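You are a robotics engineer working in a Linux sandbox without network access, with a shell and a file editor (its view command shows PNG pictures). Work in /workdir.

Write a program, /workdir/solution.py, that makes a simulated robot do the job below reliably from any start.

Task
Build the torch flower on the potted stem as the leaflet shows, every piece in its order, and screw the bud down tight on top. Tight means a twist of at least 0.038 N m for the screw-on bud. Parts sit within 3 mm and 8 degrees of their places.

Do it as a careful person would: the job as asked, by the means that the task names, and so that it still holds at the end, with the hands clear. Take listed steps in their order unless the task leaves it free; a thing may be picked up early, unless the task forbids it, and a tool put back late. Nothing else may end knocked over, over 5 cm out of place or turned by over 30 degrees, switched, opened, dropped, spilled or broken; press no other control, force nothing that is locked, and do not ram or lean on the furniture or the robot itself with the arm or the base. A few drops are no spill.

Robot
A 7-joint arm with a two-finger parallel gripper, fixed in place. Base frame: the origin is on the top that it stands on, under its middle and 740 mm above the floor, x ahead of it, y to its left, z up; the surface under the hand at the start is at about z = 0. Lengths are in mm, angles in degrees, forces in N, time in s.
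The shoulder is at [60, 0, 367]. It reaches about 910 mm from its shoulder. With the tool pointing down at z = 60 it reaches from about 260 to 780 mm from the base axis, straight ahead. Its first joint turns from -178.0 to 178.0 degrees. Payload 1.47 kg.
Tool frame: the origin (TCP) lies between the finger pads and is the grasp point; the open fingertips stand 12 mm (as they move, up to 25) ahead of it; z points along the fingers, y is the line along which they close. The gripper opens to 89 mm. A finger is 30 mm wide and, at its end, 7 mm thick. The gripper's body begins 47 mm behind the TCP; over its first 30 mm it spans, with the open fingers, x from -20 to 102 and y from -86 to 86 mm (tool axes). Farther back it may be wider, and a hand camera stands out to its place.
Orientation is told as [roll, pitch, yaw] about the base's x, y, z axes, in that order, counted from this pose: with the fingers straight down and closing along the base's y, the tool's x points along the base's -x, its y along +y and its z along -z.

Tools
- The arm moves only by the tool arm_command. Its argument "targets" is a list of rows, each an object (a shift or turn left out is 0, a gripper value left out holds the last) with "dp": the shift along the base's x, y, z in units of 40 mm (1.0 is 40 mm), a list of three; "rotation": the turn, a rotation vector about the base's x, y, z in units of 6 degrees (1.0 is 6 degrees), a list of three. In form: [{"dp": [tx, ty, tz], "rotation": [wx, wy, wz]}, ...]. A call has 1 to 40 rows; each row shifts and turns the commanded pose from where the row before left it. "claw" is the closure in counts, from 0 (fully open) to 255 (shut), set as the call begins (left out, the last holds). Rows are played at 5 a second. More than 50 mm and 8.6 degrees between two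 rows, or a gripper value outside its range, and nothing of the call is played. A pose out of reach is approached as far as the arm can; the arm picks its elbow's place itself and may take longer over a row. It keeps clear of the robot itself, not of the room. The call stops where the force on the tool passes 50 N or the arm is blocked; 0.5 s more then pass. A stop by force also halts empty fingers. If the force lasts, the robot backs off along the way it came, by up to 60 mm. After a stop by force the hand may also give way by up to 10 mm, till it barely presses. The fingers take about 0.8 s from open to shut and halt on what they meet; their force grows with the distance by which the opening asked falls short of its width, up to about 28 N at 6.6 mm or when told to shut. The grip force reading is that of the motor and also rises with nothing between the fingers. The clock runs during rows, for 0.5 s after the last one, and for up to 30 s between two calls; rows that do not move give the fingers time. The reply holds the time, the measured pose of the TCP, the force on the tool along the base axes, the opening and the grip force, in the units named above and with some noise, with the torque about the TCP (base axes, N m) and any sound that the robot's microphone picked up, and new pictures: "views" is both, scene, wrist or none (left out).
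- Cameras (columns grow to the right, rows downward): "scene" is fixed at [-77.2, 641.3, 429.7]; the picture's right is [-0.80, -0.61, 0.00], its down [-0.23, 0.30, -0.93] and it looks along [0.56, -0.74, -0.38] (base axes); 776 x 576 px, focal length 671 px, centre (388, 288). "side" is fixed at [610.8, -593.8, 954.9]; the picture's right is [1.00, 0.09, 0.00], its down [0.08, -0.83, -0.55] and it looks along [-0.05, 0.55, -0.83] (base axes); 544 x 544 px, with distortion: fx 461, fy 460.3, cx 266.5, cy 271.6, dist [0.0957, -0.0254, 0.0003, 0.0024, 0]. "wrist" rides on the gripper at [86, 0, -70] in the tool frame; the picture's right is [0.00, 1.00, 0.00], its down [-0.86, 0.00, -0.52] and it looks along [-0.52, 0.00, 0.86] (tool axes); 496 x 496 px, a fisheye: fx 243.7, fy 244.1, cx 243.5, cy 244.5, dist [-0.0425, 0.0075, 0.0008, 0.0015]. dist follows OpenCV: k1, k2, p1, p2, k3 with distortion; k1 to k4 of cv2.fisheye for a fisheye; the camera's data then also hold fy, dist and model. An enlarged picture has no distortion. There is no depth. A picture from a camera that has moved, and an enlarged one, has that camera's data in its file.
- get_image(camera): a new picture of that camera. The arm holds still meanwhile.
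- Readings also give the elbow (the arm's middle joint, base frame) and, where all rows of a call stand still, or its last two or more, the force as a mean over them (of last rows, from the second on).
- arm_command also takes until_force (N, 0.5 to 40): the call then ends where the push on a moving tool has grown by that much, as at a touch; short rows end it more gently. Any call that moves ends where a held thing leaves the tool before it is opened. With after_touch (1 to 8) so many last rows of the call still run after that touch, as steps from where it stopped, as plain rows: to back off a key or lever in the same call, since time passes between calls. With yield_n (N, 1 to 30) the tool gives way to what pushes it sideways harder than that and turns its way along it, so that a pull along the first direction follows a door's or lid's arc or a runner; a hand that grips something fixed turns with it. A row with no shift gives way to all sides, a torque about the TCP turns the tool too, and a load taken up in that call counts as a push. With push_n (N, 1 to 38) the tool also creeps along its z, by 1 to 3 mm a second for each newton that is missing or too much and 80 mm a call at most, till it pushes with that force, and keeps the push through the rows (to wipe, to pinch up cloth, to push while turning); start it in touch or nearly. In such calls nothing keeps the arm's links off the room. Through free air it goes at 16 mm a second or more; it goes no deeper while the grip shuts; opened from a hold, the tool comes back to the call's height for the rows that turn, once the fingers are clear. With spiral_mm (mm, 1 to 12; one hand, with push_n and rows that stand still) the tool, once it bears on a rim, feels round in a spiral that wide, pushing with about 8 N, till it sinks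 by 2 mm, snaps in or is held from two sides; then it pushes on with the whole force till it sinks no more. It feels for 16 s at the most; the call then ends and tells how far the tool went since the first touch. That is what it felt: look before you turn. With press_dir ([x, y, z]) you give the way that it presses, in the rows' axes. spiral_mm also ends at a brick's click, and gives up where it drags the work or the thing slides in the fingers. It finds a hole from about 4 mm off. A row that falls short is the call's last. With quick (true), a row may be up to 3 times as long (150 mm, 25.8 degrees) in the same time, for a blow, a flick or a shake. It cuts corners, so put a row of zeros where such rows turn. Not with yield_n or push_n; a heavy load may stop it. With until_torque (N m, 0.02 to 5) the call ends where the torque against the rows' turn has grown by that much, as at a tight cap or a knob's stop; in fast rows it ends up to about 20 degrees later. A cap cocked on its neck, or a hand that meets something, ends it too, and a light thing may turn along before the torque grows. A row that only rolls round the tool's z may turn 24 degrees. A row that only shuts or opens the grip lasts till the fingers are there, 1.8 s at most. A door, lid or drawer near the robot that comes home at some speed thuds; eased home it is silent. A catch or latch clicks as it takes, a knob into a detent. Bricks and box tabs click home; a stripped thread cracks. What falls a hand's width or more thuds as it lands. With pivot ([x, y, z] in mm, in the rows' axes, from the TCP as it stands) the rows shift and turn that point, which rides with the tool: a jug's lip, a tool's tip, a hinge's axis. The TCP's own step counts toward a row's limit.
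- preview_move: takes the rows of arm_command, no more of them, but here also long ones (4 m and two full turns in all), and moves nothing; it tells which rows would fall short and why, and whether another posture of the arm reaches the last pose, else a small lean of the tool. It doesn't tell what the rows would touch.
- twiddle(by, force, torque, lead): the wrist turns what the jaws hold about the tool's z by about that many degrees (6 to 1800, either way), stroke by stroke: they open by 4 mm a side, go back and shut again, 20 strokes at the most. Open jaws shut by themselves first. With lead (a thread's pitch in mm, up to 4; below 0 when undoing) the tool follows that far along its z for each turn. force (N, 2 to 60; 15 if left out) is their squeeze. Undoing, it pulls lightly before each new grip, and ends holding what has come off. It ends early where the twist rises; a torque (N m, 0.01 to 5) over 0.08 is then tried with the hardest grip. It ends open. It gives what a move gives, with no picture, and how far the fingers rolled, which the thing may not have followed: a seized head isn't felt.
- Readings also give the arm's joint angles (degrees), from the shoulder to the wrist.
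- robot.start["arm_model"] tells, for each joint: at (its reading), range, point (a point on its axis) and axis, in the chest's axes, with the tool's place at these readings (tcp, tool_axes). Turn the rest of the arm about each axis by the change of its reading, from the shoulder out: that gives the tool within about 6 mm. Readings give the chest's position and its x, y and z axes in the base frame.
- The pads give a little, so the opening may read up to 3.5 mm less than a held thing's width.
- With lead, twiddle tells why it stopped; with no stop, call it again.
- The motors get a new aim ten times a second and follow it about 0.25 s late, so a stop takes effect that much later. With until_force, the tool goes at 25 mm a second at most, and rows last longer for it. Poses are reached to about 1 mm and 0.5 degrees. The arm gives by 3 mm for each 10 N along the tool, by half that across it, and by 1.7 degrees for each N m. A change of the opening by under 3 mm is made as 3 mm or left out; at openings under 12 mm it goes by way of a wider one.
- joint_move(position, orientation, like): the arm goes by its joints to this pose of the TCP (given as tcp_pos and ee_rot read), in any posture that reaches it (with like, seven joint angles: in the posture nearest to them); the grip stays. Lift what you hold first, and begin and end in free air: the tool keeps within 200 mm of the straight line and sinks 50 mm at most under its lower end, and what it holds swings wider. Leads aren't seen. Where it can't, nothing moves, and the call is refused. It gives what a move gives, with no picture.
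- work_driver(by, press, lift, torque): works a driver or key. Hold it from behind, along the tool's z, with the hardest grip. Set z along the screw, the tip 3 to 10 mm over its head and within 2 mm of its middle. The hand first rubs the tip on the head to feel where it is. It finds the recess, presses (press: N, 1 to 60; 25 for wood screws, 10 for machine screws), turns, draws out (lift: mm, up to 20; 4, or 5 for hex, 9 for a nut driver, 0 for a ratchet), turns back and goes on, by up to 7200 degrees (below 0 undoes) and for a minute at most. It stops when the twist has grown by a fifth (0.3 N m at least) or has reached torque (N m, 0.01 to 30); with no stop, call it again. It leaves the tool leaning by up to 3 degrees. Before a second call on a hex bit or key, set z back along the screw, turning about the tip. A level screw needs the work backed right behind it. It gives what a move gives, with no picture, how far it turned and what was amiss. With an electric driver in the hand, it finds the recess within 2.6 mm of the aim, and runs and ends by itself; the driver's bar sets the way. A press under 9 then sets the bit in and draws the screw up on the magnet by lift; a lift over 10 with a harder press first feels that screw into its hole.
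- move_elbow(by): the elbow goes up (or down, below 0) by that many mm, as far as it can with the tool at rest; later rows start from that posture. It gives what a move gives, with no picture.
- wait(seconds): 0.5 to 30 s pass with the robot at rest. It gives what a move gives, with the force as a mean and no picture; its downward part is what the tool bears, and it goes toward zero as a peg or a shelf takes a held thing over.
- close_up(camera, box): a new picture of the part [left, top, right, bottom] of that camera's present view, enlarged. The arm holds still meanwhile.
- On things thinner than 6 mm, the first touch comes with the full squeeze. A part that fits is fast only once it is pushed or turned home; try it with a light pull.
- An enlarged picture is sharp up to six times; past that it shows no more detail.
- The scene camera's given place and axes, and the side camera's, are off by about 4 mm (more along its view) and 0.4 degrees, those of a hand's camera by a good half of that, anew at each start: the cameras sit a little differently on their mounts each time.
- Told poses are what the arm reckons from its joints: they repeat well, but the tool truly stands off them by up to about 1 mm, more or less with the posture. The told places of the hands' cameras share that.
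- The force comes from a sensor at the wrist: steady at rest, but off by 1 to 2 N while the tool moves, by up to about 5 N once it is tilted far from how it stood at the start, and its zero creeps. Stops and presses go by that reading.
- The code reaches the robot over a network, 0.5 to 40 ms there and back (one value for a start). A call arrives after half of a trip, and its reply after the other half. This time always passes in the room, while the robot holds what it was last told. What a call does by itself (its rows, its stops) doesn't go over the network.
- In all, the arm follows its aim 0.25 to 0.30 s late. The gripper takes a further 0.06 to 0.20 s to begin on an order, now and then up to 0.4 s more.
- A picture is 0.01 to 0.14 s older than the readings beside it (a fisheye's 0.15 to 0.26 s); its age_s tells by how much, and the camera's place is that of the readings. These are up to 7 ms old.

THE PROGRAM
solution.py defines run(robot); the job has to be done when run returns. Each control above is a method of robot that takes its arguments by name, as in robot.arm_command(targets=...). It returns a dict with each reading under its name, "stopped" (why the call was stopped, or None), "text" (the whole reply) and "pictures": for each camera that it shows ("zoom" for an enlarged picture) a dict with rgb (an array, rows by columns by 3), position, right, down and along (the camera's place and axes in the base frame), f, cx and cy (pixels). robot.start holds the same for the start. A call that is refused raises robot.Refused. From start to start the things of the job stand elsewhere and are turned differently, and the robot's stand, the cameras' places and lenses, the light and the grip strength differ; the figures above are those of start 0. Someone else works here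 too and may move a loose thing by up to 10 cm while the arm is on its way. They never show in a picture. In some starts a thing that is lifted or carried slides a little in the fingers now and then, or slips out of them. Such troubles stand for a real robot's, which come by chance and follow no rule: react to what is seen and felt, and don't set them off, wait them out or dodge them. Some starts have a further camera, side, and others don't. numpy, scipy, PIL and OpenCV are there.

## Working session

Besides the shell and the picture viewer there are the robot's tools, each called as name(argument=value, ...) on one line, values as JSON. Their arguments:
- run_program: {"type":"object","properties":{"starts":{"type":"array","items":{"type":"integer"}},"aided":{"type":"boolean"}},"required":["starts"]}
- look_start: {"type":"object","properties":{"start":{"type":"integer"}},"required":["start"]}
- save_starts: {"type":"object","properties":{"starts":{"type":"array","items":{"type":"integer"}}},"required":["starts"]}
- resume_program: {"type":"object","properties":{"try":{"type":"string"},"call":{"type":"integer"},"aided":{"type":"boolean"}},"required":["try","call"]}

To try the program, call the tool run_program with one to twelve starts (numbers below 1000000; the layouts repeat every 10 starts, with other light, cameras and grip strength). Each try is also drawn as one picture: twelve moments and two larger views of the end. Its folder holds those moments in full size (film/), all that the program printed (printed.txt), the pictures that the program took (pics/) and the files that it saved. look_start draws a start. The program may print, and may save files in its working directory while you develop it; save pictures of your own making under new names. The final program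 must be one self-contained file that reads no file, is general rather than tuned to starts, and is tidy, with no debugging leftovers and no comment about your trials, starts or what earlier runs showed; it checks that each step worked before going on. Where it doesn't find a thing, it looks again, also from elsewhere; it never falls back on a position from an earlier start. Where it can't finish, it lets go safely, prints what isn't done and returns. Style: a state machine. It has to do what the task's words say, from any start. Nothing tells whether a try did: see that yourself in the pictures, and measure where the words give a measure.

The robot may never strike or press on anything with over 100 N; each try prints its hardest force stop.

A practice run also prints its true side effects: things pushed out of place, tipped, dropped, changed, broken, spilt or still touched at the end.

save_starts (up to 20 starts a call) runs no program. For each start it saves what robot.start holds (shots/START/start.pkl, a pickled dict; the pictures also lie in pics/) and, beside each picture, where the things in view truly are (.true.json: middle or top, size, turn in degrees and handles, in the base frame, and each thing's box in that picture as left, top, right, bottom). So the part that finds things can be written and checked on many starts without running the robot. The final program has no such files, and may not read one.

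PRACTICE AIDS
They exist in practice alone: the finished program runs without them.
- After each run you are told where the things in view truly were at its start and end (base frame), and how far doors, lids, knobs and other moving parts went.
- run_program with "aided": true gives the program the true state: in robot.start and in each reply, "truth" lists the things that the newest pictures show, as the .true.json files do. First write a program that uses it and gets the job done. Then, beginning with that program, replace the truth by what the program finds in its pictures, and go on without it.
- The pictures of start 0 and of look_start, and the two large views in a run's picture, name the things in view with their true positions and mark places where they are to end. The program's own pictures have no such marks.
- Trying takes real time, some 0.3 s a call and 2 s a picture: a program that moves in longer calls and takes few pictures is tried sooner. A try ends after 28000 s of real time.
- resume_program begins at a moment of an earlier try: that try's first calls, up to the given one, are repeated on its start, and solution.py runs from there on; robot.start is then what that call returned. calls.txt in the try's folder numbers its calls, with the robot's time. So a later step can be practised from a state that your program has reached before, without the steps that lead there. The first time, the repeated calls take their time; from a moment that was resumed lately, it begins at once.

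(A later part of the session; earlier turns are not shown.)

```bash
cd /workdir && cat src/f_robot.py src/c_hand.py
```

```text
# ---------------------------------------------------------------------------------------------
# Moving and looking.
# ---------------------------------------------------------------------------------------------

class Slipped(Exception):
    """What the hand held is no longer in it."""


class Blocked(Exception):
    """The tool did not get to where it was sent."""


class Hand:
    """The robot's controls, in terms of poses of the tool."""

    def __init__(self, robot):
        self.robot, self.reading, self.arm = robot, robot.start, Arm(robot.start)
        self.lens, self.bias, self.held_width = Lens(), np.zeros(3), None
        self.fisheye = self.view(robot.start["pictures"]["wrist"])
        self.aim, self.level = self.tool, CARRY_LEVEL

    @property
    def tool(self):
        axes = Rotation.from_euler("xyz", self.reading["ee_rot"], degrees=True).as_matrix()
        return pose(self.reading["tcp_pos"] + self.bias, axes @ FINGERS_DOWN)

    @property
    def joints(self):
        return np.radians(self.reading["joint angles"])

    @property
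    def opening(self):
        return self.reading["grip_width"]

    @property
    def twist(self):
        return self.reading["torque"][2]

    def command(self, control, course, **arguments):
        """Runs a control that should lead along a course of poses; tells whether it did."""
        reply = getattr(self.robot, control)(**arguments)
        self.reading = {**self.reading, **reply}
        tool = self.tool
        if reply["stopped"]:
            course = np.concatenate([between(p, q, np.linspace(0, 1, 30))
                                     for p, q in zip([self.aim, *course], course)])
            course = [course[(distance(course, tool) + angle_between(course, tool)).argmin()]]
        near = distance(course[-1], tool) < 6 and angle_between(course[-1], tool) < 3
        self.aim = course[-1] if near else tool
        if self.held_width and (self.opening < 0.5 * self.held_width or "left" in str(reply["stopped"])):
            self.held_width, self.aim = None, tool
            raise Slipped
        return near and not reply["stopped"]

    def follow(self, legs, rest=0, **arguments):
        """Goes straight through legs of (pose, mm per row); tells whether it got to the end."""
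        rows, aims = [], [self.aim]
        for target, step in legs:
            shift = target[:3, 3] - aims[-1][:3, 3]
            spin = np.degrees(rotation_vector(target[:3, :3] @ aims[-1][:3, :3].T))
            count = max(1, math.ceil(max(norm(shift) / step, norm(spin) / 7)))
            rows += [{"dp": (shift / count / 40).tolist(), "rotation": (spin / count / 6).tolist()}] * count
            aims += list(between(aims[-1], target, np.arange(1, count + 1) / count))
        rows, aims = rows + [{}] * rest, aims[1:] + aims[-1:] * rest
        return all(self.command("arm_command", aims[i:i + 40], targets=rows[i:i + 40], **arguments)
                   for i in range(0, len(rows), 40))

    def move(self, *targets, step=35, rest=0):
        if not self.follow([(target, step) for target in targets], rest):
            raise Blocked

    def feel(self, legs, force=4.0):
        """Follows legs till something pushes back; tells whether something did."""
        return not self.follow(legs, until_force=force)

    def pause(self):
        self.command("wait", [self.aim], seconds=0.5)

    def open(self, opening):
        self.held_width = None
        claw = round(float(np.clip(255 * (1 - opening / WIDEST), 0, 255)))
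        self.command("arm_command", [self.aim], targets=[{}], claw=claw)

    def let_go(self, opening):
        self.open(opening)
        self.follow([(backed_off(self.aim), 12)])

    def grip(self, width, gently=False):
        """Closes the fingers; tells whether they hold something about that wide."""
        asked = width - 6.5 if gently else 0
        self.open(asked)
        if max(width - 8, asked + 1.2) < self.opening < width + 3:
            self.held_width = self.opening
        return self.held_width is not None

    def roll(self, degrees, step, torque=None):
        """Turns about the tool's z, following the thread if it holds; tells whether it got round."""
        count = math.ceil(abs(degrees) / step)
        turns = degrees * np.arange(1, count + 1) / count
        lead = THREAD_PITCH / 360 * bool(self.held_width)
        row = {"dp": [0, 0, -lead * turns[0] / 40], "rotation": [0, 0, -turns[0] / 6]}
        return self.command("arm_command", raised(self.aim @ turn(UP, turns), -lead * turns),
                            targets=[row] * count, **({"until_torque": torque} if torque else {}))

    def rise(self, points):
        """Lifts these points of the hand, and of what it holds, over the plant."""
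        high = aloft(self.aim, points, self.level)
        if distance(high, self.aim) > 3:
            self.move(high)

    def travel(self, target, like, room, load=np.zeros((0, 3))):
        """Goes up, across over the plant and down to a pose, with the arm's posture near like."""
        points = np.concatenate([hand_skin(self.opening)[::2], load])
        high = aloft(target, points, self.level)
        self.rise(points)
        last, reached = self.arm.solve(high, like)
        if not reached:
            raise Blocked
        for joints in self.stages(self.joints, last, points, room, 3):
            self.swing(joints)
        self.move(high, target, rest=1)

    def stages(self, first, last, points, room, depth):
        """Postures on the way from first to last, so close that the tool keeps to a free course."""
        path = np.linspace(first, last, 15)
        tools = self.arm.forward(path)[0]
        places = tools[:, :3, 3]
        plain = (norm(places - np.linspace(places[0], places[-1], 15)).max() < 120
                 and places[:, 2].min() > places[[0, -1], 2].min() - 15
                 and places[:, 2].max() < places[[0, -1], 2].max() + 25
                 and room.gap(carry(tools[2:-2], points), room.wide).min() > 8
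                 and room.clears_arm(self.arm, path[2:-2]).all())
        if plain or not depth:
            return [last]
        outward = (places[7] - BASE) * (1, 1, 0)
        radius = np.clip(norm((places[[0, -1]] - BASE)[:, :2]).mean(), 390, 470)
        joints = self.arm.bent_to(path[7], BASE + radius * unit(outward) + places[[0, -1], 2].mean() * UP)
        joints = self.arm.bent_to(joints, aloft(self.arm.forward(joints)[0], points, self.level)[:3, 3])
        return (self.stages(first, joints, points, room, depth - 1)
                + self.stages(joints, last, points, room, depth - 1))

    def swing(self, joints):
        """Goes to a posture by the joints, or else along the course that these would take."""
        target = self.arm.forward(joints)[0]
        axes = target[:3, :3] @ FINGERS_DOWN
        yaw = math.degrees(math.atan2(axes[1, 0], axes[0, 0]))
        rest = turn(UP, -yaw)[:3, :3] @ axes
        orientation = np.degrees(np.arctan2(-rest[[1, 2], [2, 0]], rest[[1, 0], [1, 0]])).tolist() + [yaw]
        try:
            there = self.command("joint_move", [target], position=(target[:3, 3] - self.bias).tolist(),
                                 orientation=orientation, like=np.degrees(joints).tolist())
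        except self.robot.Refused:
            count = 2 + int(np.abs(joints - self.joints).max() / 0.1)
            course = self.arm.forward(np.linspace(self.joints, joints, count)[1:])[0]
            there = self.follow([(tool, 45) for tool in course])
        if not there:
            raise Blocked

    def view(self, picture):
        seat = pose(picture["position"], squared_up([picture[k] for k in ("right", "down", "along")]))
        tool = seat @ inverse(CAMERA)
        self.bias = tool[:3, 3] - self.reading["tcp_pos"]
        return View(picture, tool, self.opening, self.lens)

    def look(self):
        reply = self.robot.get_image(camera="wrist")
        self.reading = {**self.reading, **reply}
        return self.view(reply["pictures"]["wrist"])

    def look_at(self, point, radius):
        """An enlarged picture of the ball of that radius about a point."""
        wide = self.fisheye
        wide.tool = self.tool
        half = np.clip(1.1 * wide.focal[0] * math.asin(min(radius / norm(point - wide.eye), 0.9)), 21, 190)
        middle = np.clip(wide.project(point), half + 1, wide.size - half - 1)
        corner = np.round(middle - half).astype(int)
        reply = self.robot.close_up(camera="wrist", box=[*corner.tolist(), *(corner + int(2 * half)).tolist()])
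        self.reading = {**self.reading, **reply}
        return self.view(reply["pictures"]["zoom"])

# ---------------------------------------------------------------------------------------------
# The hand and the arm.
# ---------------------------------------------------------------------------------------------

WIDEST = 88.9
CAMERA = pose((85.65, 0, -70.2), np.array([[0, 1, 0], [-0.85564, 0, -0.51757],
                                           [-0.51757, 0, 0.85564]]).T)
BODY_BOXES = np.array([
    [(-21, -52, -75), (29, 52, -47)], [(-30, -52, -110), (34, 52, -75)],
    [(-38, -52, -150), (38, 52, -110)], [(-57, -18, -121), (-30, 18, -79)],
    [(-42, -58, -175), (42, 58, -150)], [(-44, -44, -200), (44, 44, -175)],
    [(74, -20, -97), (97, 20, -70)], [(86, -20, -90), (103, 20, -64)],
    [(95, -20, -95), (109, 20, -72)], [(34, -12, -125), (58, 12, -103)],
    [(58, -12, -112), (80, 12, -90)]], float)


def tip_reach(opening):
    """How far the fingertips stand ahead of the TCP."""
    return math.sqrt(55 ** 2 - (opening / 2 - 9) ** 2) - 29.9


def finger_boxes(opening, closing_to=None):
    """The room that the fingers take, on their way to a smaller opening if one is given."""
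    closing_to = opening if closing_to is None else closing_to
    inner, outer, tip = closing_to / 2, opening / 2, max(tip_reach(opening), tip_reach(closing_to))
    one = np.array([[(-15, inner, tip - 45), (15, outer + 7, tip)],
                    [(-10, inner, tip - 45), (10, outer + 13, tip - 10)],
                    [(-18, inner + 2, tip - 58), (18, outer + 28, tip - 38)],
                    [(-18, inner + 2, tip - 85), (18, outer + 44, tip - 55)]])
    return np.concatenate([one, np.sort(one * [1, -1, 1], axis=1)])


def hand_boxes(opening, closing_to=None):
    return np.concatenate([finger_boxes(opening, closing_to), BODY_BOXES])


def box_skin(boxes, spacings):
    """Points on the faces of boxes."""
    found = []
    for (low, high), spacing in zip(boxes, spacings):
        points = lattice(*(np.linspace(a, b, int((b - a) / spacing) + 2) for a, b in zip(low, high)))
        found.append(points[(np.isclose(points, low) | np.isclose(points, high)).any(1)])
    return np.concatenate(found)


def hand_skin(opening, closing_to=None):
    """Points on the hand, with a margin round all but the fingers' ends."""
    margins = np.array([0, 1, 3, 4] * 2 + [5] * len(BODY_BOXES))[:, None, None] * [[-1], [1]]
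    return box_skin(hand_boxes(opening, closing_to) + margins,
                    [6, 9, 14, 18] * 2 + [20] * len(BODY_BOXES))


def box_gap(points, boxes):
    """Distance of points from the nearest box, negative inside."""
    gap = np.inf
    for low, high in boxes:
        beyond = np.maximum(low - points, points - high)
        gap = np.minimum(gap, norm(np.maximum(beyond, 0)) + np.minimum(beyond.max(-1), 0))
    return gap


def tool_axes(back, lean):
    """The tool with its camera away from the heading 'back', leaning the body towards it."""
    return turn(UP, back) @ turn(EY, lean) @ pose(axes=FINGERS_DOWN)


class Arm:
    """Kinematics for stacks of joint vectors (radians)."""

    def __init__(self, start):
        model, chest = start["arm_model"], np.array(start["chest position"])
        self.zero, self.limits = np.radians(model["at"]), np.radians(model["range"])
        self.points, self.axes = np.array(model["point"]) + chest, unit(model["axis"])
        self.tool = pose(np.array(model["tcp"]) + chest, squared_up(model["tool_axes"]))
        self.shoulder = self.points[1]

    def forward(self, joints):
        """The tool's pose, and a point on each joint's axis with that axis."""
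        spins = rotation((joints - self.zero)[..., None] * self.axes)
        links = pose(self.points - (spins @ self.points[..., None])[..., 0], spins)
        chain, points, axes = np.eye(4), [], []
        for i in range(7):
            chain = chain @ links[..., i, :, :]
            points.append(chain[..., :3, :3] @ self.points[i] + chain[..., :3, 3])
            axes.append(chain[..., :3, :3] @ self.axes[i])
        return chain @ self.tool, np.stack(points, -2), np.stack(axes, -2)

    def solve(self, targets, joints, rounds=40):
        """Joints near the given ones, elbow up, for each target; and which of them reach it."""
        joints = np.array(np.broadcast_to(joints, targets.shape[:-2] + (7,)))
        for n in range(rounds + 1):
            tool, points, axes = self.forward(joints)
            error = np.concatenate([(targets[..., :3, 3] - tool[..., :3, 3]) / 300, rotation_vector(
                targets[..., :3, :3] @ np.swapaxes(tool[..., :3, :3], -1, -2))], -1)
            if n == rounds:
                return joints, norm(error) < 0.003
            levers = np.cross(axes, tool[..., None, :3, 3] - points) / 300
            columns = np.concatenate([levers, axes], -1)
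            rows = np.swapaxes(columns, -1, -2)
            drift = -joints * [0, 0, 0.3, 0, 0, 0, 0] * (n < rounds - 8)
            left = error[..., None] - rows @ drift[..., None]
            step = drift + (columns @ np.linalg.solve(rows @ columns + 1e-3 * np.eye(6), left))[..., 0]
            step /= np.maximum(1, 2 * np.abs(step).max(-1, keepdims=True))
            joints = np.clip(joints + step, self.limits[:, 0] + 0.05, self.limits[:, 1] - 0.05)

    def bent_to(self, joints, place):
        """The posture with the same wrist that has the tool at a place."""
        for _ in range(15):
            tool, points, axes = self.forward(joints)
            levers = np.cross(axes, tool[:3, 3] - points).T * [1, 1, 0, 1, 0, 0, 0]
            joints = joints + np.clip(np.linalg.pinv(levers, 0.03) @ (place - tool[:3, 3]), -0.2, 0.2)
            joints = np.clip(joints, self.limits[:, 0] + 0.05, self.limits[:, 1] - 0.05)
        return joints

    def postures(self, targets):
        """The plainest posture for each target, and its strain (infinite: out of reach)."""
        wrist = targets[..., :3, 3] - 247 * targets[..., :3, 2] - self.shoulder
        swing = np.arctan2(wrist[..., 1], wrist[..., 0])
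        roll = np.radians(wrap(np.degrees(swing) - heading(targets @ pose(axes=FINGERS_DOWN)) - 180))
        seeds = np.tile([0, 0.2, 0, 1.9, 0, 1.0, 0], (4,) + swing.shape + (1,))
        seeds[..., 0], seeds[..., 6] = swing, np.clip(roll, -2.6, 2.6)
        seeds[1, ..., 5] = -0.5
        seeds[2:, ..., 4] = np.reshape([1.2, -1.2], (2,) + (1,) * swing.ndim)
        joints, reached = self.solve(np.broadcast_to(targets, (4,) + targets.shape), seeds)
        strain = np.where(reached & (np.abs(joints[..., 4]) < 1.8), self.strain(joints), np.inf)
        best = strain.argmin(0)
        return np.take_along_axis(joints, best[None, ..., None], 0)[0], strain.min(0)

    def strain(self, joints):
        """Grows near the joints' stops, with a swung elbow and with a stretched or folded arm."""
        spare = np.minimum(joints - self.limits[:, 0], self.limits[:, 1] - joints)
        return (np.sum(np.maximum(0, 1 - spare / 0.35), -1) * 2 + 2 * np.abs(joints[..., 2])
                + 0.3 * np.abs(joints[..., 4]) + 4 * np.maximum(0, 1 - joints[..., 3]) ** 2
                + 4 * np.maximum(0, joints[..., 3] - 2.7))

    def links(self, joints):
        """Centres of the balls that hold the forearm and the wrist."""
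        tool, points, _ = self.forward(joints)
        elbow, wrist, last = points[..., 3, :], points[..., 5, :], tool[..., :3, 3]
        balls = [elbow + share * (wrist - elbow) for share in np.linspace(0, 1, 7)]
        balls += [last - depth * tool[..., :3, 2] for depth in (205, 245)]
        return np.stack(balls + [(wrist + balls[-1]) / 2, (wrist + balls[-2]) / 2], -2)
```

```bash
cd /workdir && cat src/e_plan.py && cat dev/dbg.py && cat dev/res.py dev/x_def.py dev/x_screw.py dev/lg.py dev/yaws.py dev/lib.py dev/ed.py
```

```text
# ---------------------------------------------------------------------------------------------
# Planning.  Each grasp is weighed at the part and at the stem together.
# ---------------------------------------------------------------------------------------------

LEANS = np.array([-60, -45, -36, -28, -15, 0, 10, 20, 30, 38, 46, 55, 62, 70, 80, 90, 105, 120])
HEADINGS = np.arange(0, 360, 10)
SIGHT_LINE = 44.0  # the lean at which the hand camera looks along a held part's bore
APPROACH = 45.0
CARRY_LEVEL = STEM_TOP + 25
BASE = np.array([60.0, 0, 0])
PLATE = np.array([(-137, -137, 65), (137, 217, 102)], float)
COLUMNS = [(0, 0, 128, 102), (60, 0, 66, 420), (-90, 168, 36, 900)]


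class Room:
    """The heights of all that the hand has to keep off, on a grid over the table.

    The plate of the robot's stand floats above the table, so things may lie under its edge.
    """

    CELL = Ground.CELL / 2

    def __init__(self, fixed, things=()):
        heights = fixed.copy()
        for thing in things:
            np.maximum.at(heights, self.cells(thing.points), thing.points[:, 2])
        self.beneath = cv2.dilate(heights, disc(2))
        (x0, x1), (y0, y1) = self.cells(PLATE)
        np.maximum(heights[x0:x1 + 1, y0:y1 + 1], PLATE[1, 2], out=heights[x0:x1 + 1, y0:y1 + 1])
        self.near = cv2.dilate(heights, disc(2))
        self.wide = cv2.dilate(heights, np.ones((17, 17)))
        self.widest = cv2.dilate(heights, np.ones((47, 47)))

    @classmethod
    def fixtures(cls, ground, things):
        """The grid for the furniture, the boards and the robot's own columns."""
        size = (2 * Ground.COUNT,) * 2
        steps = Ground.START + cls.CELL * np.arange(size[0])
        points = lattice(steps, steps, [0])
        heights = cv2.resize(ground.furniture(), size, interpolation=cv2.INTER_NEAREST).ravel()
        for middle, radius in [(0 * UP, 340)] + [(t.middle, t.kind.radius + 30) for t in things]:
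            heights[(heights > 100) & (norm((points - middle)[:, :2]) < radius)] = 0
        for where, halves in ground.boards():
            inside = (np.abs(carry(inverse(where), points)[:, :2]) < halves).all(1)
            heights[inside] = np.maximum(heights[inside], BOARD_TOP)
        for x, y, radius, height in COLUMNS:
            heights[norm(points - (x, y, 0)) < radius] = height
        return heights.reshape(size).astype(np.float32)

    @classmethod
    def cells(cls, points):
        cells = ((points[..., :2] - Ground.START) / cls.CELL + 0.5).astype(np.int32)
        cells = np.clip(cells, 0, 2 * Ground.COUNT - 1)
        return cells[..., 0], cells[..., 1]

    def gap(self, points, heights):
        """How high the lowest of each set of points is above what lies under it."""
        return (points[..., 2] - heights[self.cells(points)]).min(-1)

    def hand_gap(self, tools, skin):
        gaps = []
        for some in np.array_split(tools, 1 + len(tools) // 400):
            points = carry(some, skin)
            cells, z = self.cells(points), points[..., 2]
            gaps.append((z - np.where(z < PLATE[0, 2], self.beneath[cells], self.near[cells])).min(1))
        return np.concatenate(gaps)

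    def clears_arm(self, arm, joints):
        return self.gap(arm.links(joints), self.widest) > 50


def stem_room(held, width):
    """How much stem may stand above the base of a held part before it meets the hand."""
    steps = np.arange(0, 210, 3.0)
    blocked = box_gap(carry(held, steps[:, None] * UP), BODY_BOXES) < 6.5
    blocked |= box_gap(carry(held, steps[:, None] * UP), finger_boxes(width)) < 4
    return np.where(blocked.any(-1), steps[blocked.argmax(-1)], steps[-1])


class Grasps:
    """All the ways to take one grip on a part: poses of the tool in the part's frame."""

    def __init__(self, kind, half, low, high, headings):
        self.width, self.opening = 2 * half, 2 * half + (9 if half < 10 else 12)
        self.skin = hand_skin(self.opening, self.width)
        middle, tip = (low + high) / 2 * UP, tip_reach(self.width)
        stiff = kind.points[kind.points[:, 1] > (-7.5 if kind is BOW else -np.inf)]
        root = 7 * unit(stiff * (1, 1, 0)) + 2.5 * UP
        solid = np.concatenate([root + share * (stiff - root) for share in (0.4, 0.7, 1)])
        solid = solid[np.unique(np.round(solid / 1.7), axis=0, return_index=True)[1]]

        front = np.full((301, 301), -999.0)
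        for (x0, y0, _), (x1, y1, z) in hand_boxes(self.opening, self.width + 1 + 2 * kind.soft):
            patch = front[math.floor(x0) + 149:math.ceil(x1) + 152,
                          math.ceil(y0) + 150:math.floor(y1) + 151]
            np.maximum(patch, z, out=patch)

        found = []
        for lean, across in itertools.product(LEANS, (-19, -15, -11, -6, 0, 6, 11, 15, 19)):
            axes = tool_axes(headings, lean)
            local = carry(inverse(axes), solid - middle) + (across, 0, 0)
            x, y = np.moveaxis(np.round(local[..., :2]).astype(int) + 150, -1, 0)
            deepest = (front[x, y] - local[..., 2]).max(1) + 0.3
            for along in tip - np.array([-6, -3, -0.5, 1.5, 3.5, 6, 9, 14]):
                for k in np.flatnonzero(deepest < along + 2.5):
                    spot = pose((across, 0, max(along, deepest[k])))
                    found.append((pose(middle) @ axes[k] @ inverse(spot), lean))
        poses, leans = (np.array(column) for column in zip(*found))

        heights = np.linspace(low, high, 40)
        x, _, z = np.moveaxis(carry(inverse(poses), heights[:, None] * UP), -1, 0)
        inside = np.minimum(np.minimum(15 - abs(x), tip - z), (11 - abs(x) + tip - z) / 1.4)
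        contact = np.mean(np.clip(inside / 1.5, 0, 1), -1) * (high - low)
        keep = contact > 1.5
        self.poses, self.leans, self.contact = poses[keep], leans[keep], contact[keep]
        self.stem_room = np.concatenate([stem_room(inverse(some), self.width)
                                         for some in np.array_split(self.poses, 20)])


@functools.cache
def grasps_of(kind):
    return [Grasps(kind, *grip) for grip in kind.grips]


def backed_off(tools):
    return tools @ pose((0, 0, -APPROACH))


def aloft(tools, points, level=CARRY_LEVEL):
    """The tools raised till their points pass over the stem, and drawn away from the arm's base."""
    rise = np.maximum(level - carry(tools, points)[..., 2].min(-1), 0)
    outward = (tools[..., :3, 3] - BASE) * (1, 1, 0)
    return raised(shifted(tools, unit(outward) * np.maximum(290 - norm(outward), 0)[..., None]), rise)


def under_plate(points):
    return ((points > PLATE[0] - (4, 4, 99)) & (points < PLATE[1] + 4)).all(-1).any(-1)


def postures_over(arm, tools, highs, room):
    """Postures high over the tools from which the arm can go down and in, and the worst strain."""
    over, strain = arm.postures(highs)
    joints, descent = over, backed_off(tools) - highs
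    for step in [highs + share * descent for share in (0.33, 0.67, 1)] + [tools]:
        higher = joints
        joints, reached = arm.solve(step, higher, 14)
        smooth = np.abs(joints - higher).max(-1) < 0.9
        strain = np.where(reached & smooth, np.maximum(strain, arm.strain(joints)), np.inf)
    return over, np.where(room.clears_arm(arm, joints), strain, np.inf)


@dataclasses.dataclass
class Plan:
    """A grasp: the tool's poses at the part and at its seat, and the arm's postures over them."""
    cost: float
    thing: Thing
    grasps: Grasps
    pick: np.ndarray
    over_pick: np.ndarray
    home: np.ndarray
    over_home: np.ndarray


class Planner:
    """Finds the best way to bring a part to any of its seats on the stem.

    room holds all but the part itself; stack_room also leaves out the stem.
    tried are poses of the tool that have not worked.
    """

    def __init__(self, arm, seats, room, stack_room, tried, on_stem):
        self.arm, self.seats, self.room, self.stack_room = arm, seats, room, stack_room
        self.tried, self.on_stem = tried, on_stem
        self.level, self.fall_cost = seats[0, 2, 3], 0.04 if len(seats) > 9 else 0.12
        tools = placed(tool_axes(HEADINGS[:, None], LEANS), seats[0, :3, 3] + 22 * UP)
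        self.joints, self.strain = postures_over(
            arm, tools, raised(tools, CARRY_LEVEL - self.level), stack_room)

    def best(self, thing):
        starts = thing.pose @ flips(thing.kind)[:1 if self.on_stem else 2]
        best = None
        for start, grasps in itertools.product(starts, grasps_of(thing.kind)):
            costs, homes, over_homes = self.weigh(thing.kind, start, grasps)
            order = np.argsort(costs)[:np.isfinite(costs).sum()]
            for batch in np.array_split(order, 1 + len(order) // 1000):
                if not len(batch) or (best and costs[batch[0]] + 0.5 > best.cost):
                    break
                for i, more, joints in self.feasible(Thing(thing.kind, start), grasps, batch, homes):
                    if not best or costs[i] + more < best.cost:
                        best = Plan(costs[i] + more, Thing(thing.kind, start), grasps,
                                    start @ grasps.poses[i], joints, homes[i], over_homes[i])
        return best

    def drops(self, grasps):
        return np.maximum(0, STEM_TOP - self.level - grasps.stem_room)

    def weigh(self, kind, start, grasps):
        """Each grasp's cost before obstacles, with its best pose and posture at the stem."""
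        sideways = grasps.poses[:, :3, 1] @ np.swapaxes(self.seats[:, :3, :3], 1, 2)
        backs = np.round(np.degrees(np.arctan2(-sideways[..., 0], sideways[..., 1])) / 10)
        backs, leans = backs.astype(int) % 36, np.searchsorted(LEANS, grasps.leans)
        seat = self.strain[backs, leans].argmin(0)
        cells = backs[seat, np.arange(len(seat))], leans
        picks, drops = start @ grasps.poses, self.drops(grasps)
        costs = (self.strain[cells] + 22 / grasps.contact + self.fall_cost * drops + (drops > 3)
                 + ((180 - tilt(picks)) / 50) ** 2 + (picks[:, 2, 1] / 0.26) ** 2
                 + (grasps.leans / 90) ** 2 + 3 * np.sin(np.radians(grasps.leans - SIGHT_LINE)) ** 2
                 + (grasps.leans < -10) * (6 if kind is BUD else 1))
        costs[(tilt(picks) < 100) | (drops > (0 if self.on_stem else STEM_TOP - self.level - 3))] = np.inf
        for failed in self.tried:
            costs += 8 * np.exp(-(angle_between(picks, failed) / 35) ** 2) * (distance(picks, failed) < 50)
        return costs, self.seats[seat] @ grasps.poses, self.joints[cells]

    def feasible(self, thing, grasps, batch, homes):
        """Those of a batch that the room and the arm allow, with their added cost and posture."""
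        picks = thing.pose @ grasps.poses[batch]
        gaps = self.room.hand_gap(picks, grasps.skin)
        free = np.flatnonzero(gaps > 0.6)
        ways = np.round(picks[free, :3, 1:3].reshape(-1, 6) * 8)
        alike = np.unique(np.c_[ways, gaps[free] > 1.8], axis=0, return_index=True)[1]
        batch, picks, gaps = batch[free[alike]], picks[free[alike]], gaps[free[alike]]
        if not len(batch):
            return []
        hovers = backed_off(picks)
        highs = aloft(hovers, grasps.skin)
        joints, costs = postures_over(self.arm, picks, highs, self.room)
        for share in (0, 0.25, 0.5, 0.75):
            points = carry(hovers + share * (highs - hovers), grasps.skin)
            costs[self.room.gap(points, self.room.near) < 2] = np.inf
        costs[under_plate(thing.points[::5] + (hovers - picks)[:, None, :3, 3])] = np.inf
        short = 0.6 - self.stack_room.hand_gap(
            raised(homes[batch], self.drops(grasps)[batch]), grasps.skin)
        costs[short > (0 if self.on_stem else 60)] = np.inf
        costs += 1.2 / gaps + self.fall_cost * np.maximum(short, 0)
        return [option for option in zip(batch, costs, joints) if option[1] < np.inf]


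# ======================= development logging =======================
import pickle, time, traceback, io, zlib, base64
np.set_printoptions(precision=1, suppress=True, linewidth=200)
LOG = open('log.txt', 'w'); FITS = []; VIEWS = []; TRUTH = {}; J = [None]
def say(*a):
    print(*a, file=LOG, flush=True)
def f1(x): return np.round(np.asarray(x, float), 1).tolist()
class Spy:
    def __init__(s, robot): s.r = robot; s.start = robot.start; s.Refused = robot.Refused; s.n = 0
    def __getattr__(s, name):
        def call(**k):
            short = {a: (len(b) if a == 'targets' else f1(b) if isinstance(b, list) else b) for a, b in k.items() if a not in ('orientation', 'camera', 'box')}
            try: r = getattr(s.r, name)(**k)
            except s.Refused as e:
                say('   !REFUSED', name, short, e); raise
            s.n += 1
            if r.get('truth'): TRUTH['now'] = r['truth']
            if name not in ('get_image', 'close_up'):
                extra = [l for l in r['text'].split('\n') if l and not l.startswith(('time', 'tcp_pos', 'ee_rot', 'force', 'torque', 'grip_w', 'grasp_f', 'joint a', 'elbow', 'chest', 'joints allow', 'mean force'))]
                say(f"   c{s.n} {r['time']:.0f}s {name[:5]}", short, r['tcp_pos'], 'F', r['force'], 'T', r['torque'][2], 'w', r['grip_width'], np.round(r['joint angles']).astype(int).tolist(), *(['!', r['stopped']] if r['stopped'] else []), *extra)
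            return r
        return call
_view = Hand.view
def view(self, picture):
    v = _view(self, picture); v.id = len(VIEWS); v.truth = TRUTH.get('now')
    VIEWS.append(dict(pic={**picture, 'rgb': cv2.imencode('.png', picture['rgb'])[1]}, tool=v.tool, opening=v.opening, truth=v.truth, state=J[0] and J[0].state_name))
    return v
Hand.view = view
def true_err(t, truth):
    c = [u for u in truth or [] if u['name'] == t.kind.name or (t.kind.name in ('stem', 'pot') and 'pot' in u['name'])]
    if not c: return ''
    u = min(c, key=lambda u: norm(u['centre'] - t.middle)); e = t.middle - u['centre']
    if t.kind.name in ('stem', 'pot'): return f"err{f1(e[:2])}"
    ti = tilt(t.pose); y = heading(t.pose)
    return f"err{f1(e)} tilt {ti:.1f}/{u['tilt']} " + (f"yawerr {wrap(y - u['yaw'], 360 / t.kind.folds):.1f}" if t.kind.folds and ti < 20 else '')
_fit = Fit.__init__
def fit(self, kind, guess, views, reach, spread=(15, 15, 15, 10, 10, 10), others=(), frame=np.eye(4)):
    _fit(self, kind, guess, views, reach, spread, others, frame)
    st = J[0].state_name
    FITS.append(dict(state=st, n=len(J[0].stack), kind=kind.name, guess=guess, pose=self.pose, views=[v.id for v in views], match=self.match, reach=reach, spread=spread, frame=frame, others=[(o.kind.name, o.pose) for o in others]))
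    if st not in ('survey', 'search'):
        say(f'  fit#{len(FITS) - 1} {kind.name} {self.match:.2f} moved {f1(self.middle - Thing(kind, guess).middle)} {angle_between(guess, self.pose):.1f}deg', true_err(self, views[-1].truth))
Fit.__init__ = fit
_find = find_part
def find_part(kind, views, others, around=None):
    t0 = time.time(); f = _find(kind, views, others, around)
    truth = sum([v.truth or [] for v in views], [])
    say('  found', kind.name, *((f'{f.match:.2f}', f1(f.middle), true_err(f, truth)) if f else ('NONE',)), f'{time.time() - t0:.1f}s')
    return f
SEQ = []; SNAPS = []
ALLKINDS = {k.name: k for k in [*(k for k, _ in LEAFLET), POT, STEM]}
def freeze(job):
    class P(pickle.Pickler):
        def persistent_id(s, o):
            if isinstance(o, Kind): return ('kind', o.name)
            if isinstance(o, Spy): return ('robot',)
            if isinstance(o, State): return ('state', o.name)
            if isinstance(o, Grasps): return next(('grasps', k.name, i) for k in (job.plan.thing.kind,) for i, g in enumerate(grasps_of(k)) if g is o)
        def reducer_override(s, o):
            if isinstance(o, type) and o.__module__ == Job.__module__: return (eval, (f'__import__("builtins").CLS["{o.__name__}"]',))
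            return NotImplemented
    h = job.hand; keep = h.reading, h.fisheye.rgb, h.fisheye.smooth, h.fisheye.maps
    h.reading = {k: v for k, v in h.reading.items() if k not in ('pictures', 'truth')}; h.fisheye.rgb = h.fisheye.smooth = None; h.fisheye.maps = {}
    b = io.BytesIO(); P(b).dump(job); h.reading, h.fisheye.rgb, h.fisheye.smooth, h.fisheye.maps = keep
    return zlib.compress(b.getvalue(), 1)
def thaw(data, robot):
    import builtins; builtins.CLS = globals()
    class U(pickle.Unpickler):
        def persistent_load(s, p): return robot if p[0] == 'robot' else ALLKINDS[p[1]] if p[0] == 'kind' else State[p[1]] if p[0] == 'state' else grasps_of(ALLKINDS[p[1]])[min(p[2], len(ALLKINDS[p[1]].grips) - 1)]
    return U(io.BytesIO(zlib.decompress(data))).load()
def wrap_state(name):
    inner = getattr(Job, name)
    def outer(self):
        if len(self.stack) >= globals().get('STOP_AT', 99): return State.END
        self.state_name = name; say(f'{name.upper()} {len(self.stack)} {self.kind.name if len(self.stack) < 14 else ""} real {time.time() - T0:.0f}s'); SEQ.append((len(self.stack), name))
        if name in ('choose', 'adjust', 'screw', 'search', 'thread', 'carry', 'survey'): SNAPS.append((self.hand.robot.n, name, len(self.stack), freeze(self)))
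        try: r = inner(self)
        except Exception as e:
            say('  !EXC', repr(e)); SEQ.append((len(self.stack), type(e).__name__.upper())); raise
        if name in ('choose', 'adjust') and self.plan:
            p = self.plan; i = np.argmin(np.abs(p.grasps.poses - inverse(p.thing.pose) @ p.pick).sum((1, 2)))
            say(f'  plan cost {p.cost:.1f} lean {p.grasps.leans[i]} wtilt {180 - tilt(p.pick):.0f} contact {p.grasps.contact[i]:.1f} drop {max(0, STEM_TOP - self.level - p.grasps.stem_room[i]):.0f} width {p.grasps.width} pick {f1(p.pick[:3, 3])}')
        if name == 'survey': say('  lens', f1(self.hand.lens.seat[:3, 3]), self.hand.lens.cast.round(2).tolist(), 'pot', self.pot is not None and f1(self.pot[:2, 3]))
        return r
    setattr(Job, name, outer)
for s in State:
    if s.name != 'END': wrap_state(s.name.lower())
Job.state_name = 'start'
def run(robot):
    global T0
    T0 = time.time(); first = State.SURVEY
    if 'RESUME' in globals():
        spy = Spy(robot); spy.n = RESUME[0]; job = J[0] = thaw(base64.b64decode(RESUME[2]), spy); first = State[RESUME[1].upper()]
        for k, v in globals().get('DEFAULTS', {}).items(): job.__dict__.setdefault(k, v)
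    else: job = J[0] = Job(Spy(robot))
    try:
        first = globals().get('prepare', lambda job: None)(job) or first
        job.run(first)
    except Exception:
        traceback.print_exc(); say(traceback.format_exc())
    usual = ['choose', 'reach', 'pick', 'carry', 'thread', 'release', 'inspect']
    print('; '.join(f"{n}:" + ' '.join(q) for n in range(15) for q in [[s for k, s in SEQ if k == n]] if q and q != usual))
    say('STACK', [(t.kind.name, round(float(wrap(heading(t.pose) - job.facing - y, 360 / t.kind.folds)), 1)) for t, (_, y) in zip(job.stack, LEAFLET) if t.kind.folds])
    pickle.dump(SNAPS, open('snaps.pkl', 'wb'))
    pickle.dump(dict(views=VIEWS, fits=FITS, seat=job.hand.lens.seat, cast=job.hand.lens.cast, pot=job.pot, facing=job.facing, fixed=cv2.imencode('.png', job.fixed.astype(np.uint16))[1],
                     loose=[(t.kind.name, t.pose) for t in job.loose], stack=[(t.kind.name, t.pose) for t in job.stack], arm={k: robot.start.get(k) for k in ('arm_model', 'chest position')}), open('log.pkl', 'wb'))
# usage: res.py run state nstack [occurrence] [stop_at] [extra files...]  -> builds solution.py that resumes there
import sys,glob,pickle,base64,os
d=sorted(glob.glob(f'/workdir/runs/{sys.argv[1]}*'))[-1]
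S=[s for s in pickle.load(open(d+'/snaps.pkl','rb')) if s[1]==sys.argv[2] and s[2]==int(sys.argv[3])]
s=S[int(sys.argv[4]) if len(sys.argv)>4 else 0]
open('/workdir/dev/_res.py','w').write(f"RESUME = ({s[0]}, {s[1]!r}, {base64.b64encode(s[3])!r})\nSTOP_AT = {sys.argv[5] if len(sys.argv)>5 else 99}\n")
os.system('bash /workdir/dev/mk.sh /workdir/dev/dbg.py /workdir/dev/_res.py '+' '.join(sys.argv[6:]))
print('try',os.path.basename(d),'call',s[0],len(S),'occurrences',len(s[3]))
DEFAULTS = dict(strokes=0, tight=False)
def prepare(job): job.hand.level = 297
def screw(self):
    hand = self.hand
    def torque(tag, n=3):
        r = [hand.robot.r.wait(seconds=0.5) for _ in range(n)]; hand.robot.n += n
        t = np.mean([x['torque'][2] for x in r]); hand.look()
        T = {u['name']: u for u in TRUTH['now']}; b, c, p = (T[n] for n in ('screw-on bud', 'narrow petal cup', 'weighted stem pot'))
        say(tag, [x['torque'][2] for x in r], r[-1]['force'], r[-1]['tcp_pos'], 'bud', b['centre'][2], b['yaw'], 'pot', p['yaw'], 'rel', (b['yaw'] - p['yaw']) % 360, 'cup', (c['yaw'] - p['yaw']) % 360)
        return t
    grip = placed(tool_axes(azimuth(self.pot[:3, 3]) - 30, 0), self.pot[:3, 3] + 276 * UP)
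    hand.open(36)
    self.go(raised(grip, 50))
    hand.feel([(grip, 5)], 3)
    zero = torque('zero')
    def roll(deg, step, **k):
        n = math.ceil(abs(deg) / step)
        course = [hand.aim @ turn(UP, deg * i / n) @ pose((0, 0, (deg > 0) * deg * i / n / 360)) for i in range(1, n + 1)]
        return hand.command('arm_command', course, targets=[{'dp': [0, 0, -(deg > 0) * deg / n / 360 / 40], 'rotation': [0, 0, -deg / n / 6]}] * n, **k)
    for stroke in range(7):
        hand.grip(26.4)
        hand.move(raised(hand.aim, -1.0))
        roll(300, 15)
        torque('after')
        hand.open(36)
        roll(-300, 20)
        hand.move(grip)
    hand.grip(26.4)
    hand.move(raised(hand.aim, -1.5))
    torque('pressed')
    for i in range(30):
        roll(4, 2)
        if torque('more') - zero > 0.1: break
    hand.open(36)
    torque('open')
    torque('open')
    return State.FINISH
Job.screw = screw
import sys,re,glob
f=sorted(glob.glob(f'/workdir/runs/{sys.argv[1]}*'))[-1]+'/log.txt'
a=sys.argv[2] if len(sys.argv)>2 else '.'; b=sys.argv[3] if len(sys.argv)>3 else 'ZZZ'; calls=len(sys.argv)>4
on=False; out=[]; cur=''
for l in open(f):
    l=l.rstrip()
    if on and re.search(b,l): break
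    if re.search(a,l): on=True
    if not on: continue
    l=re.sub(r' joints allow a turn.*| mean force: \[[^]]*\]|\'targets\': |\'position\': |, \'like\': \[[^]]*\]|\'| real \d+s|; the commanded pose.*','',l)
    l=l.replace('the force on the tool changed by as much as was asked','force').replace('until_force: ','uf').replace('stopped in ','').replace(', ',',')
    if l.startswith('   c'):
        if not calls and ' ! ' not in l: continue
        if not (calls and sys.argv[4]=='j'): l=re.sub(r' \[-?\d+(,-?\d+){6}\]','',l)
    m=re.match(r'  fit#\d+ (.*?) (\d\.\d\d) ',l)
    if m and out:
        p=re.match(r'  fit#\d+ (.*?) (\d\.\d\d) ',out[-1])
        if p and p.group(1)==m.group(1):
            if float(m.group(2))>float(p.group(2)): out[-1]=l
            continue
    out.append(l[:190])
s=''
for l in out:
    if re.match(r'[A-Z_]+ \d',l):
        s+=('\n'+l if l.startswith('CHOOSE') else ' |'+l.split()[0])
    else: s+='\n'+l
print(s)
import pickle,glob,sys,numpy as np
d=pickle.load(open(sorted(glob.glob(f'/workdir/runs/{sys.argv[1]}*'))[-1]+'/log.pkl','rb'))
last=None
for i,v in enumerate(d['views']):
    T=[u for u in v['truth'] or [] if 'board' not in u['name'] and np.hypot(*(np.array(u['centre'][:2])-d['pot'][:2,3]))<10]
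    if not T: continue
    T.sort(key=lambda u:u['centre'][2]*('pot' not in u['name']))
    s=' '.join(f"{u['name'][:4]}{u['centre'][2]:.0f}:{u['yaw']:.0f}" for u in T if 'sleeve' not in u['name'] and 'moss' not in u['name'])
    if s!=last and (len(sys.argv)<3 or v['state'] in sys.argv[2:]): print(i,v['state'][:4],s)
    last=s
import glob,pickle,sys,time,json
for f in sorted(glob.glob('/workdir/src/[a-z]_*.py')): exec(compile(open(f).read(),f,'exec'))
sys.path.insert(0,'/workdir/dev'); from sheet import sheet
np.set_printoptions(precision=2, suppress=True, linewidth=170)
def mkview(l,lens):
    p=l['pic']; told=pose(p['position'],squared_up([p['right'],p['down'],p['along']]))
    v=View(p,told@inverse(CAMERA),l['last']['grip_width'],lens); v.tag=l['tag']; return v
def overlay(v,things,im=None,col=(0,255,255)):
    im=v.rgb.copy() if im is None else im
    for t in things:
        for p in outline(v,t.kind.mesh,t.pose,np.zeros(v.size[::-1],np.uint8))[1]: im[int(round(p[1])),int(round(p[0]))]=col; im[int(round(p[1]))+1,int(round(p[0]))]=col
    return im
KINDS={k.name:k for k in [MOSS,BOW,LEAVES,SLEEVE,CALYX,LARGE_WHORL,MEDIUM_WHORL,SMALL_WHORL,WIDE_CUP,MEDIUM_CUP,NARROW_CUP,BUD,POT,STEM]}
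class Log:
    def __init__(s,name):
        d=glob.glob(f'/workdir/runs/{name}*')[-1]; s.d=pickle.load(open(d+'/log.pkl','rb')); s.lens=Lens(); s.lens.seat=s.d['seat']; s.lens.cast=s.d['cast']; s.c={}
        s.n=len(s.d['views']); s.fits=s.d['fits']
    def __getitem__(s,i):
        if i not in s.c:
            r=s.d['views'][i]; v=View({**r['pic'],'rgb':cv2.imdecode(r['pic']['rgb'],1)},r['tool'],r['opening'],s.lens); v.id=i; v.truth=r['truth']; v.state=r['state']; s.c[i]=v
        return s.c[i]
    def wide(s,i): return s.d['views'][i]['pic'].get('model')=='fisheye'
    def showfits(s,ids,out='/workdir/v/a.png',cols=4,size=400):
        ims=[];lab=[]
        for i in ids:
            f=s.fits[i]
            for j in f['views']:
                k=KINDS[f['kind']]
                im=overlay(s[j],[Thing(k,f['guess'])],col=(0,0,255)); ims.append(overlay(s[j],[Thing(k,f['pose'])],im)); lab.append(f"#{i} v{j} {f['kind']} {f['match']:.2f}")
        sheet(ims,out,cols,size,lab)
def sub(p, *pairs):
    p='/workdir/'+p; s=open(p).read()
    for a,b in pairs:
        if isinstance(a,tuple): a=s[s.index(a[0]):s.index(a[1], s.index(a[0])) if a[1] else None]
        assert a in s, a
        s=s.replace(a,b,1)
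    open(p,'w').write(s)
```

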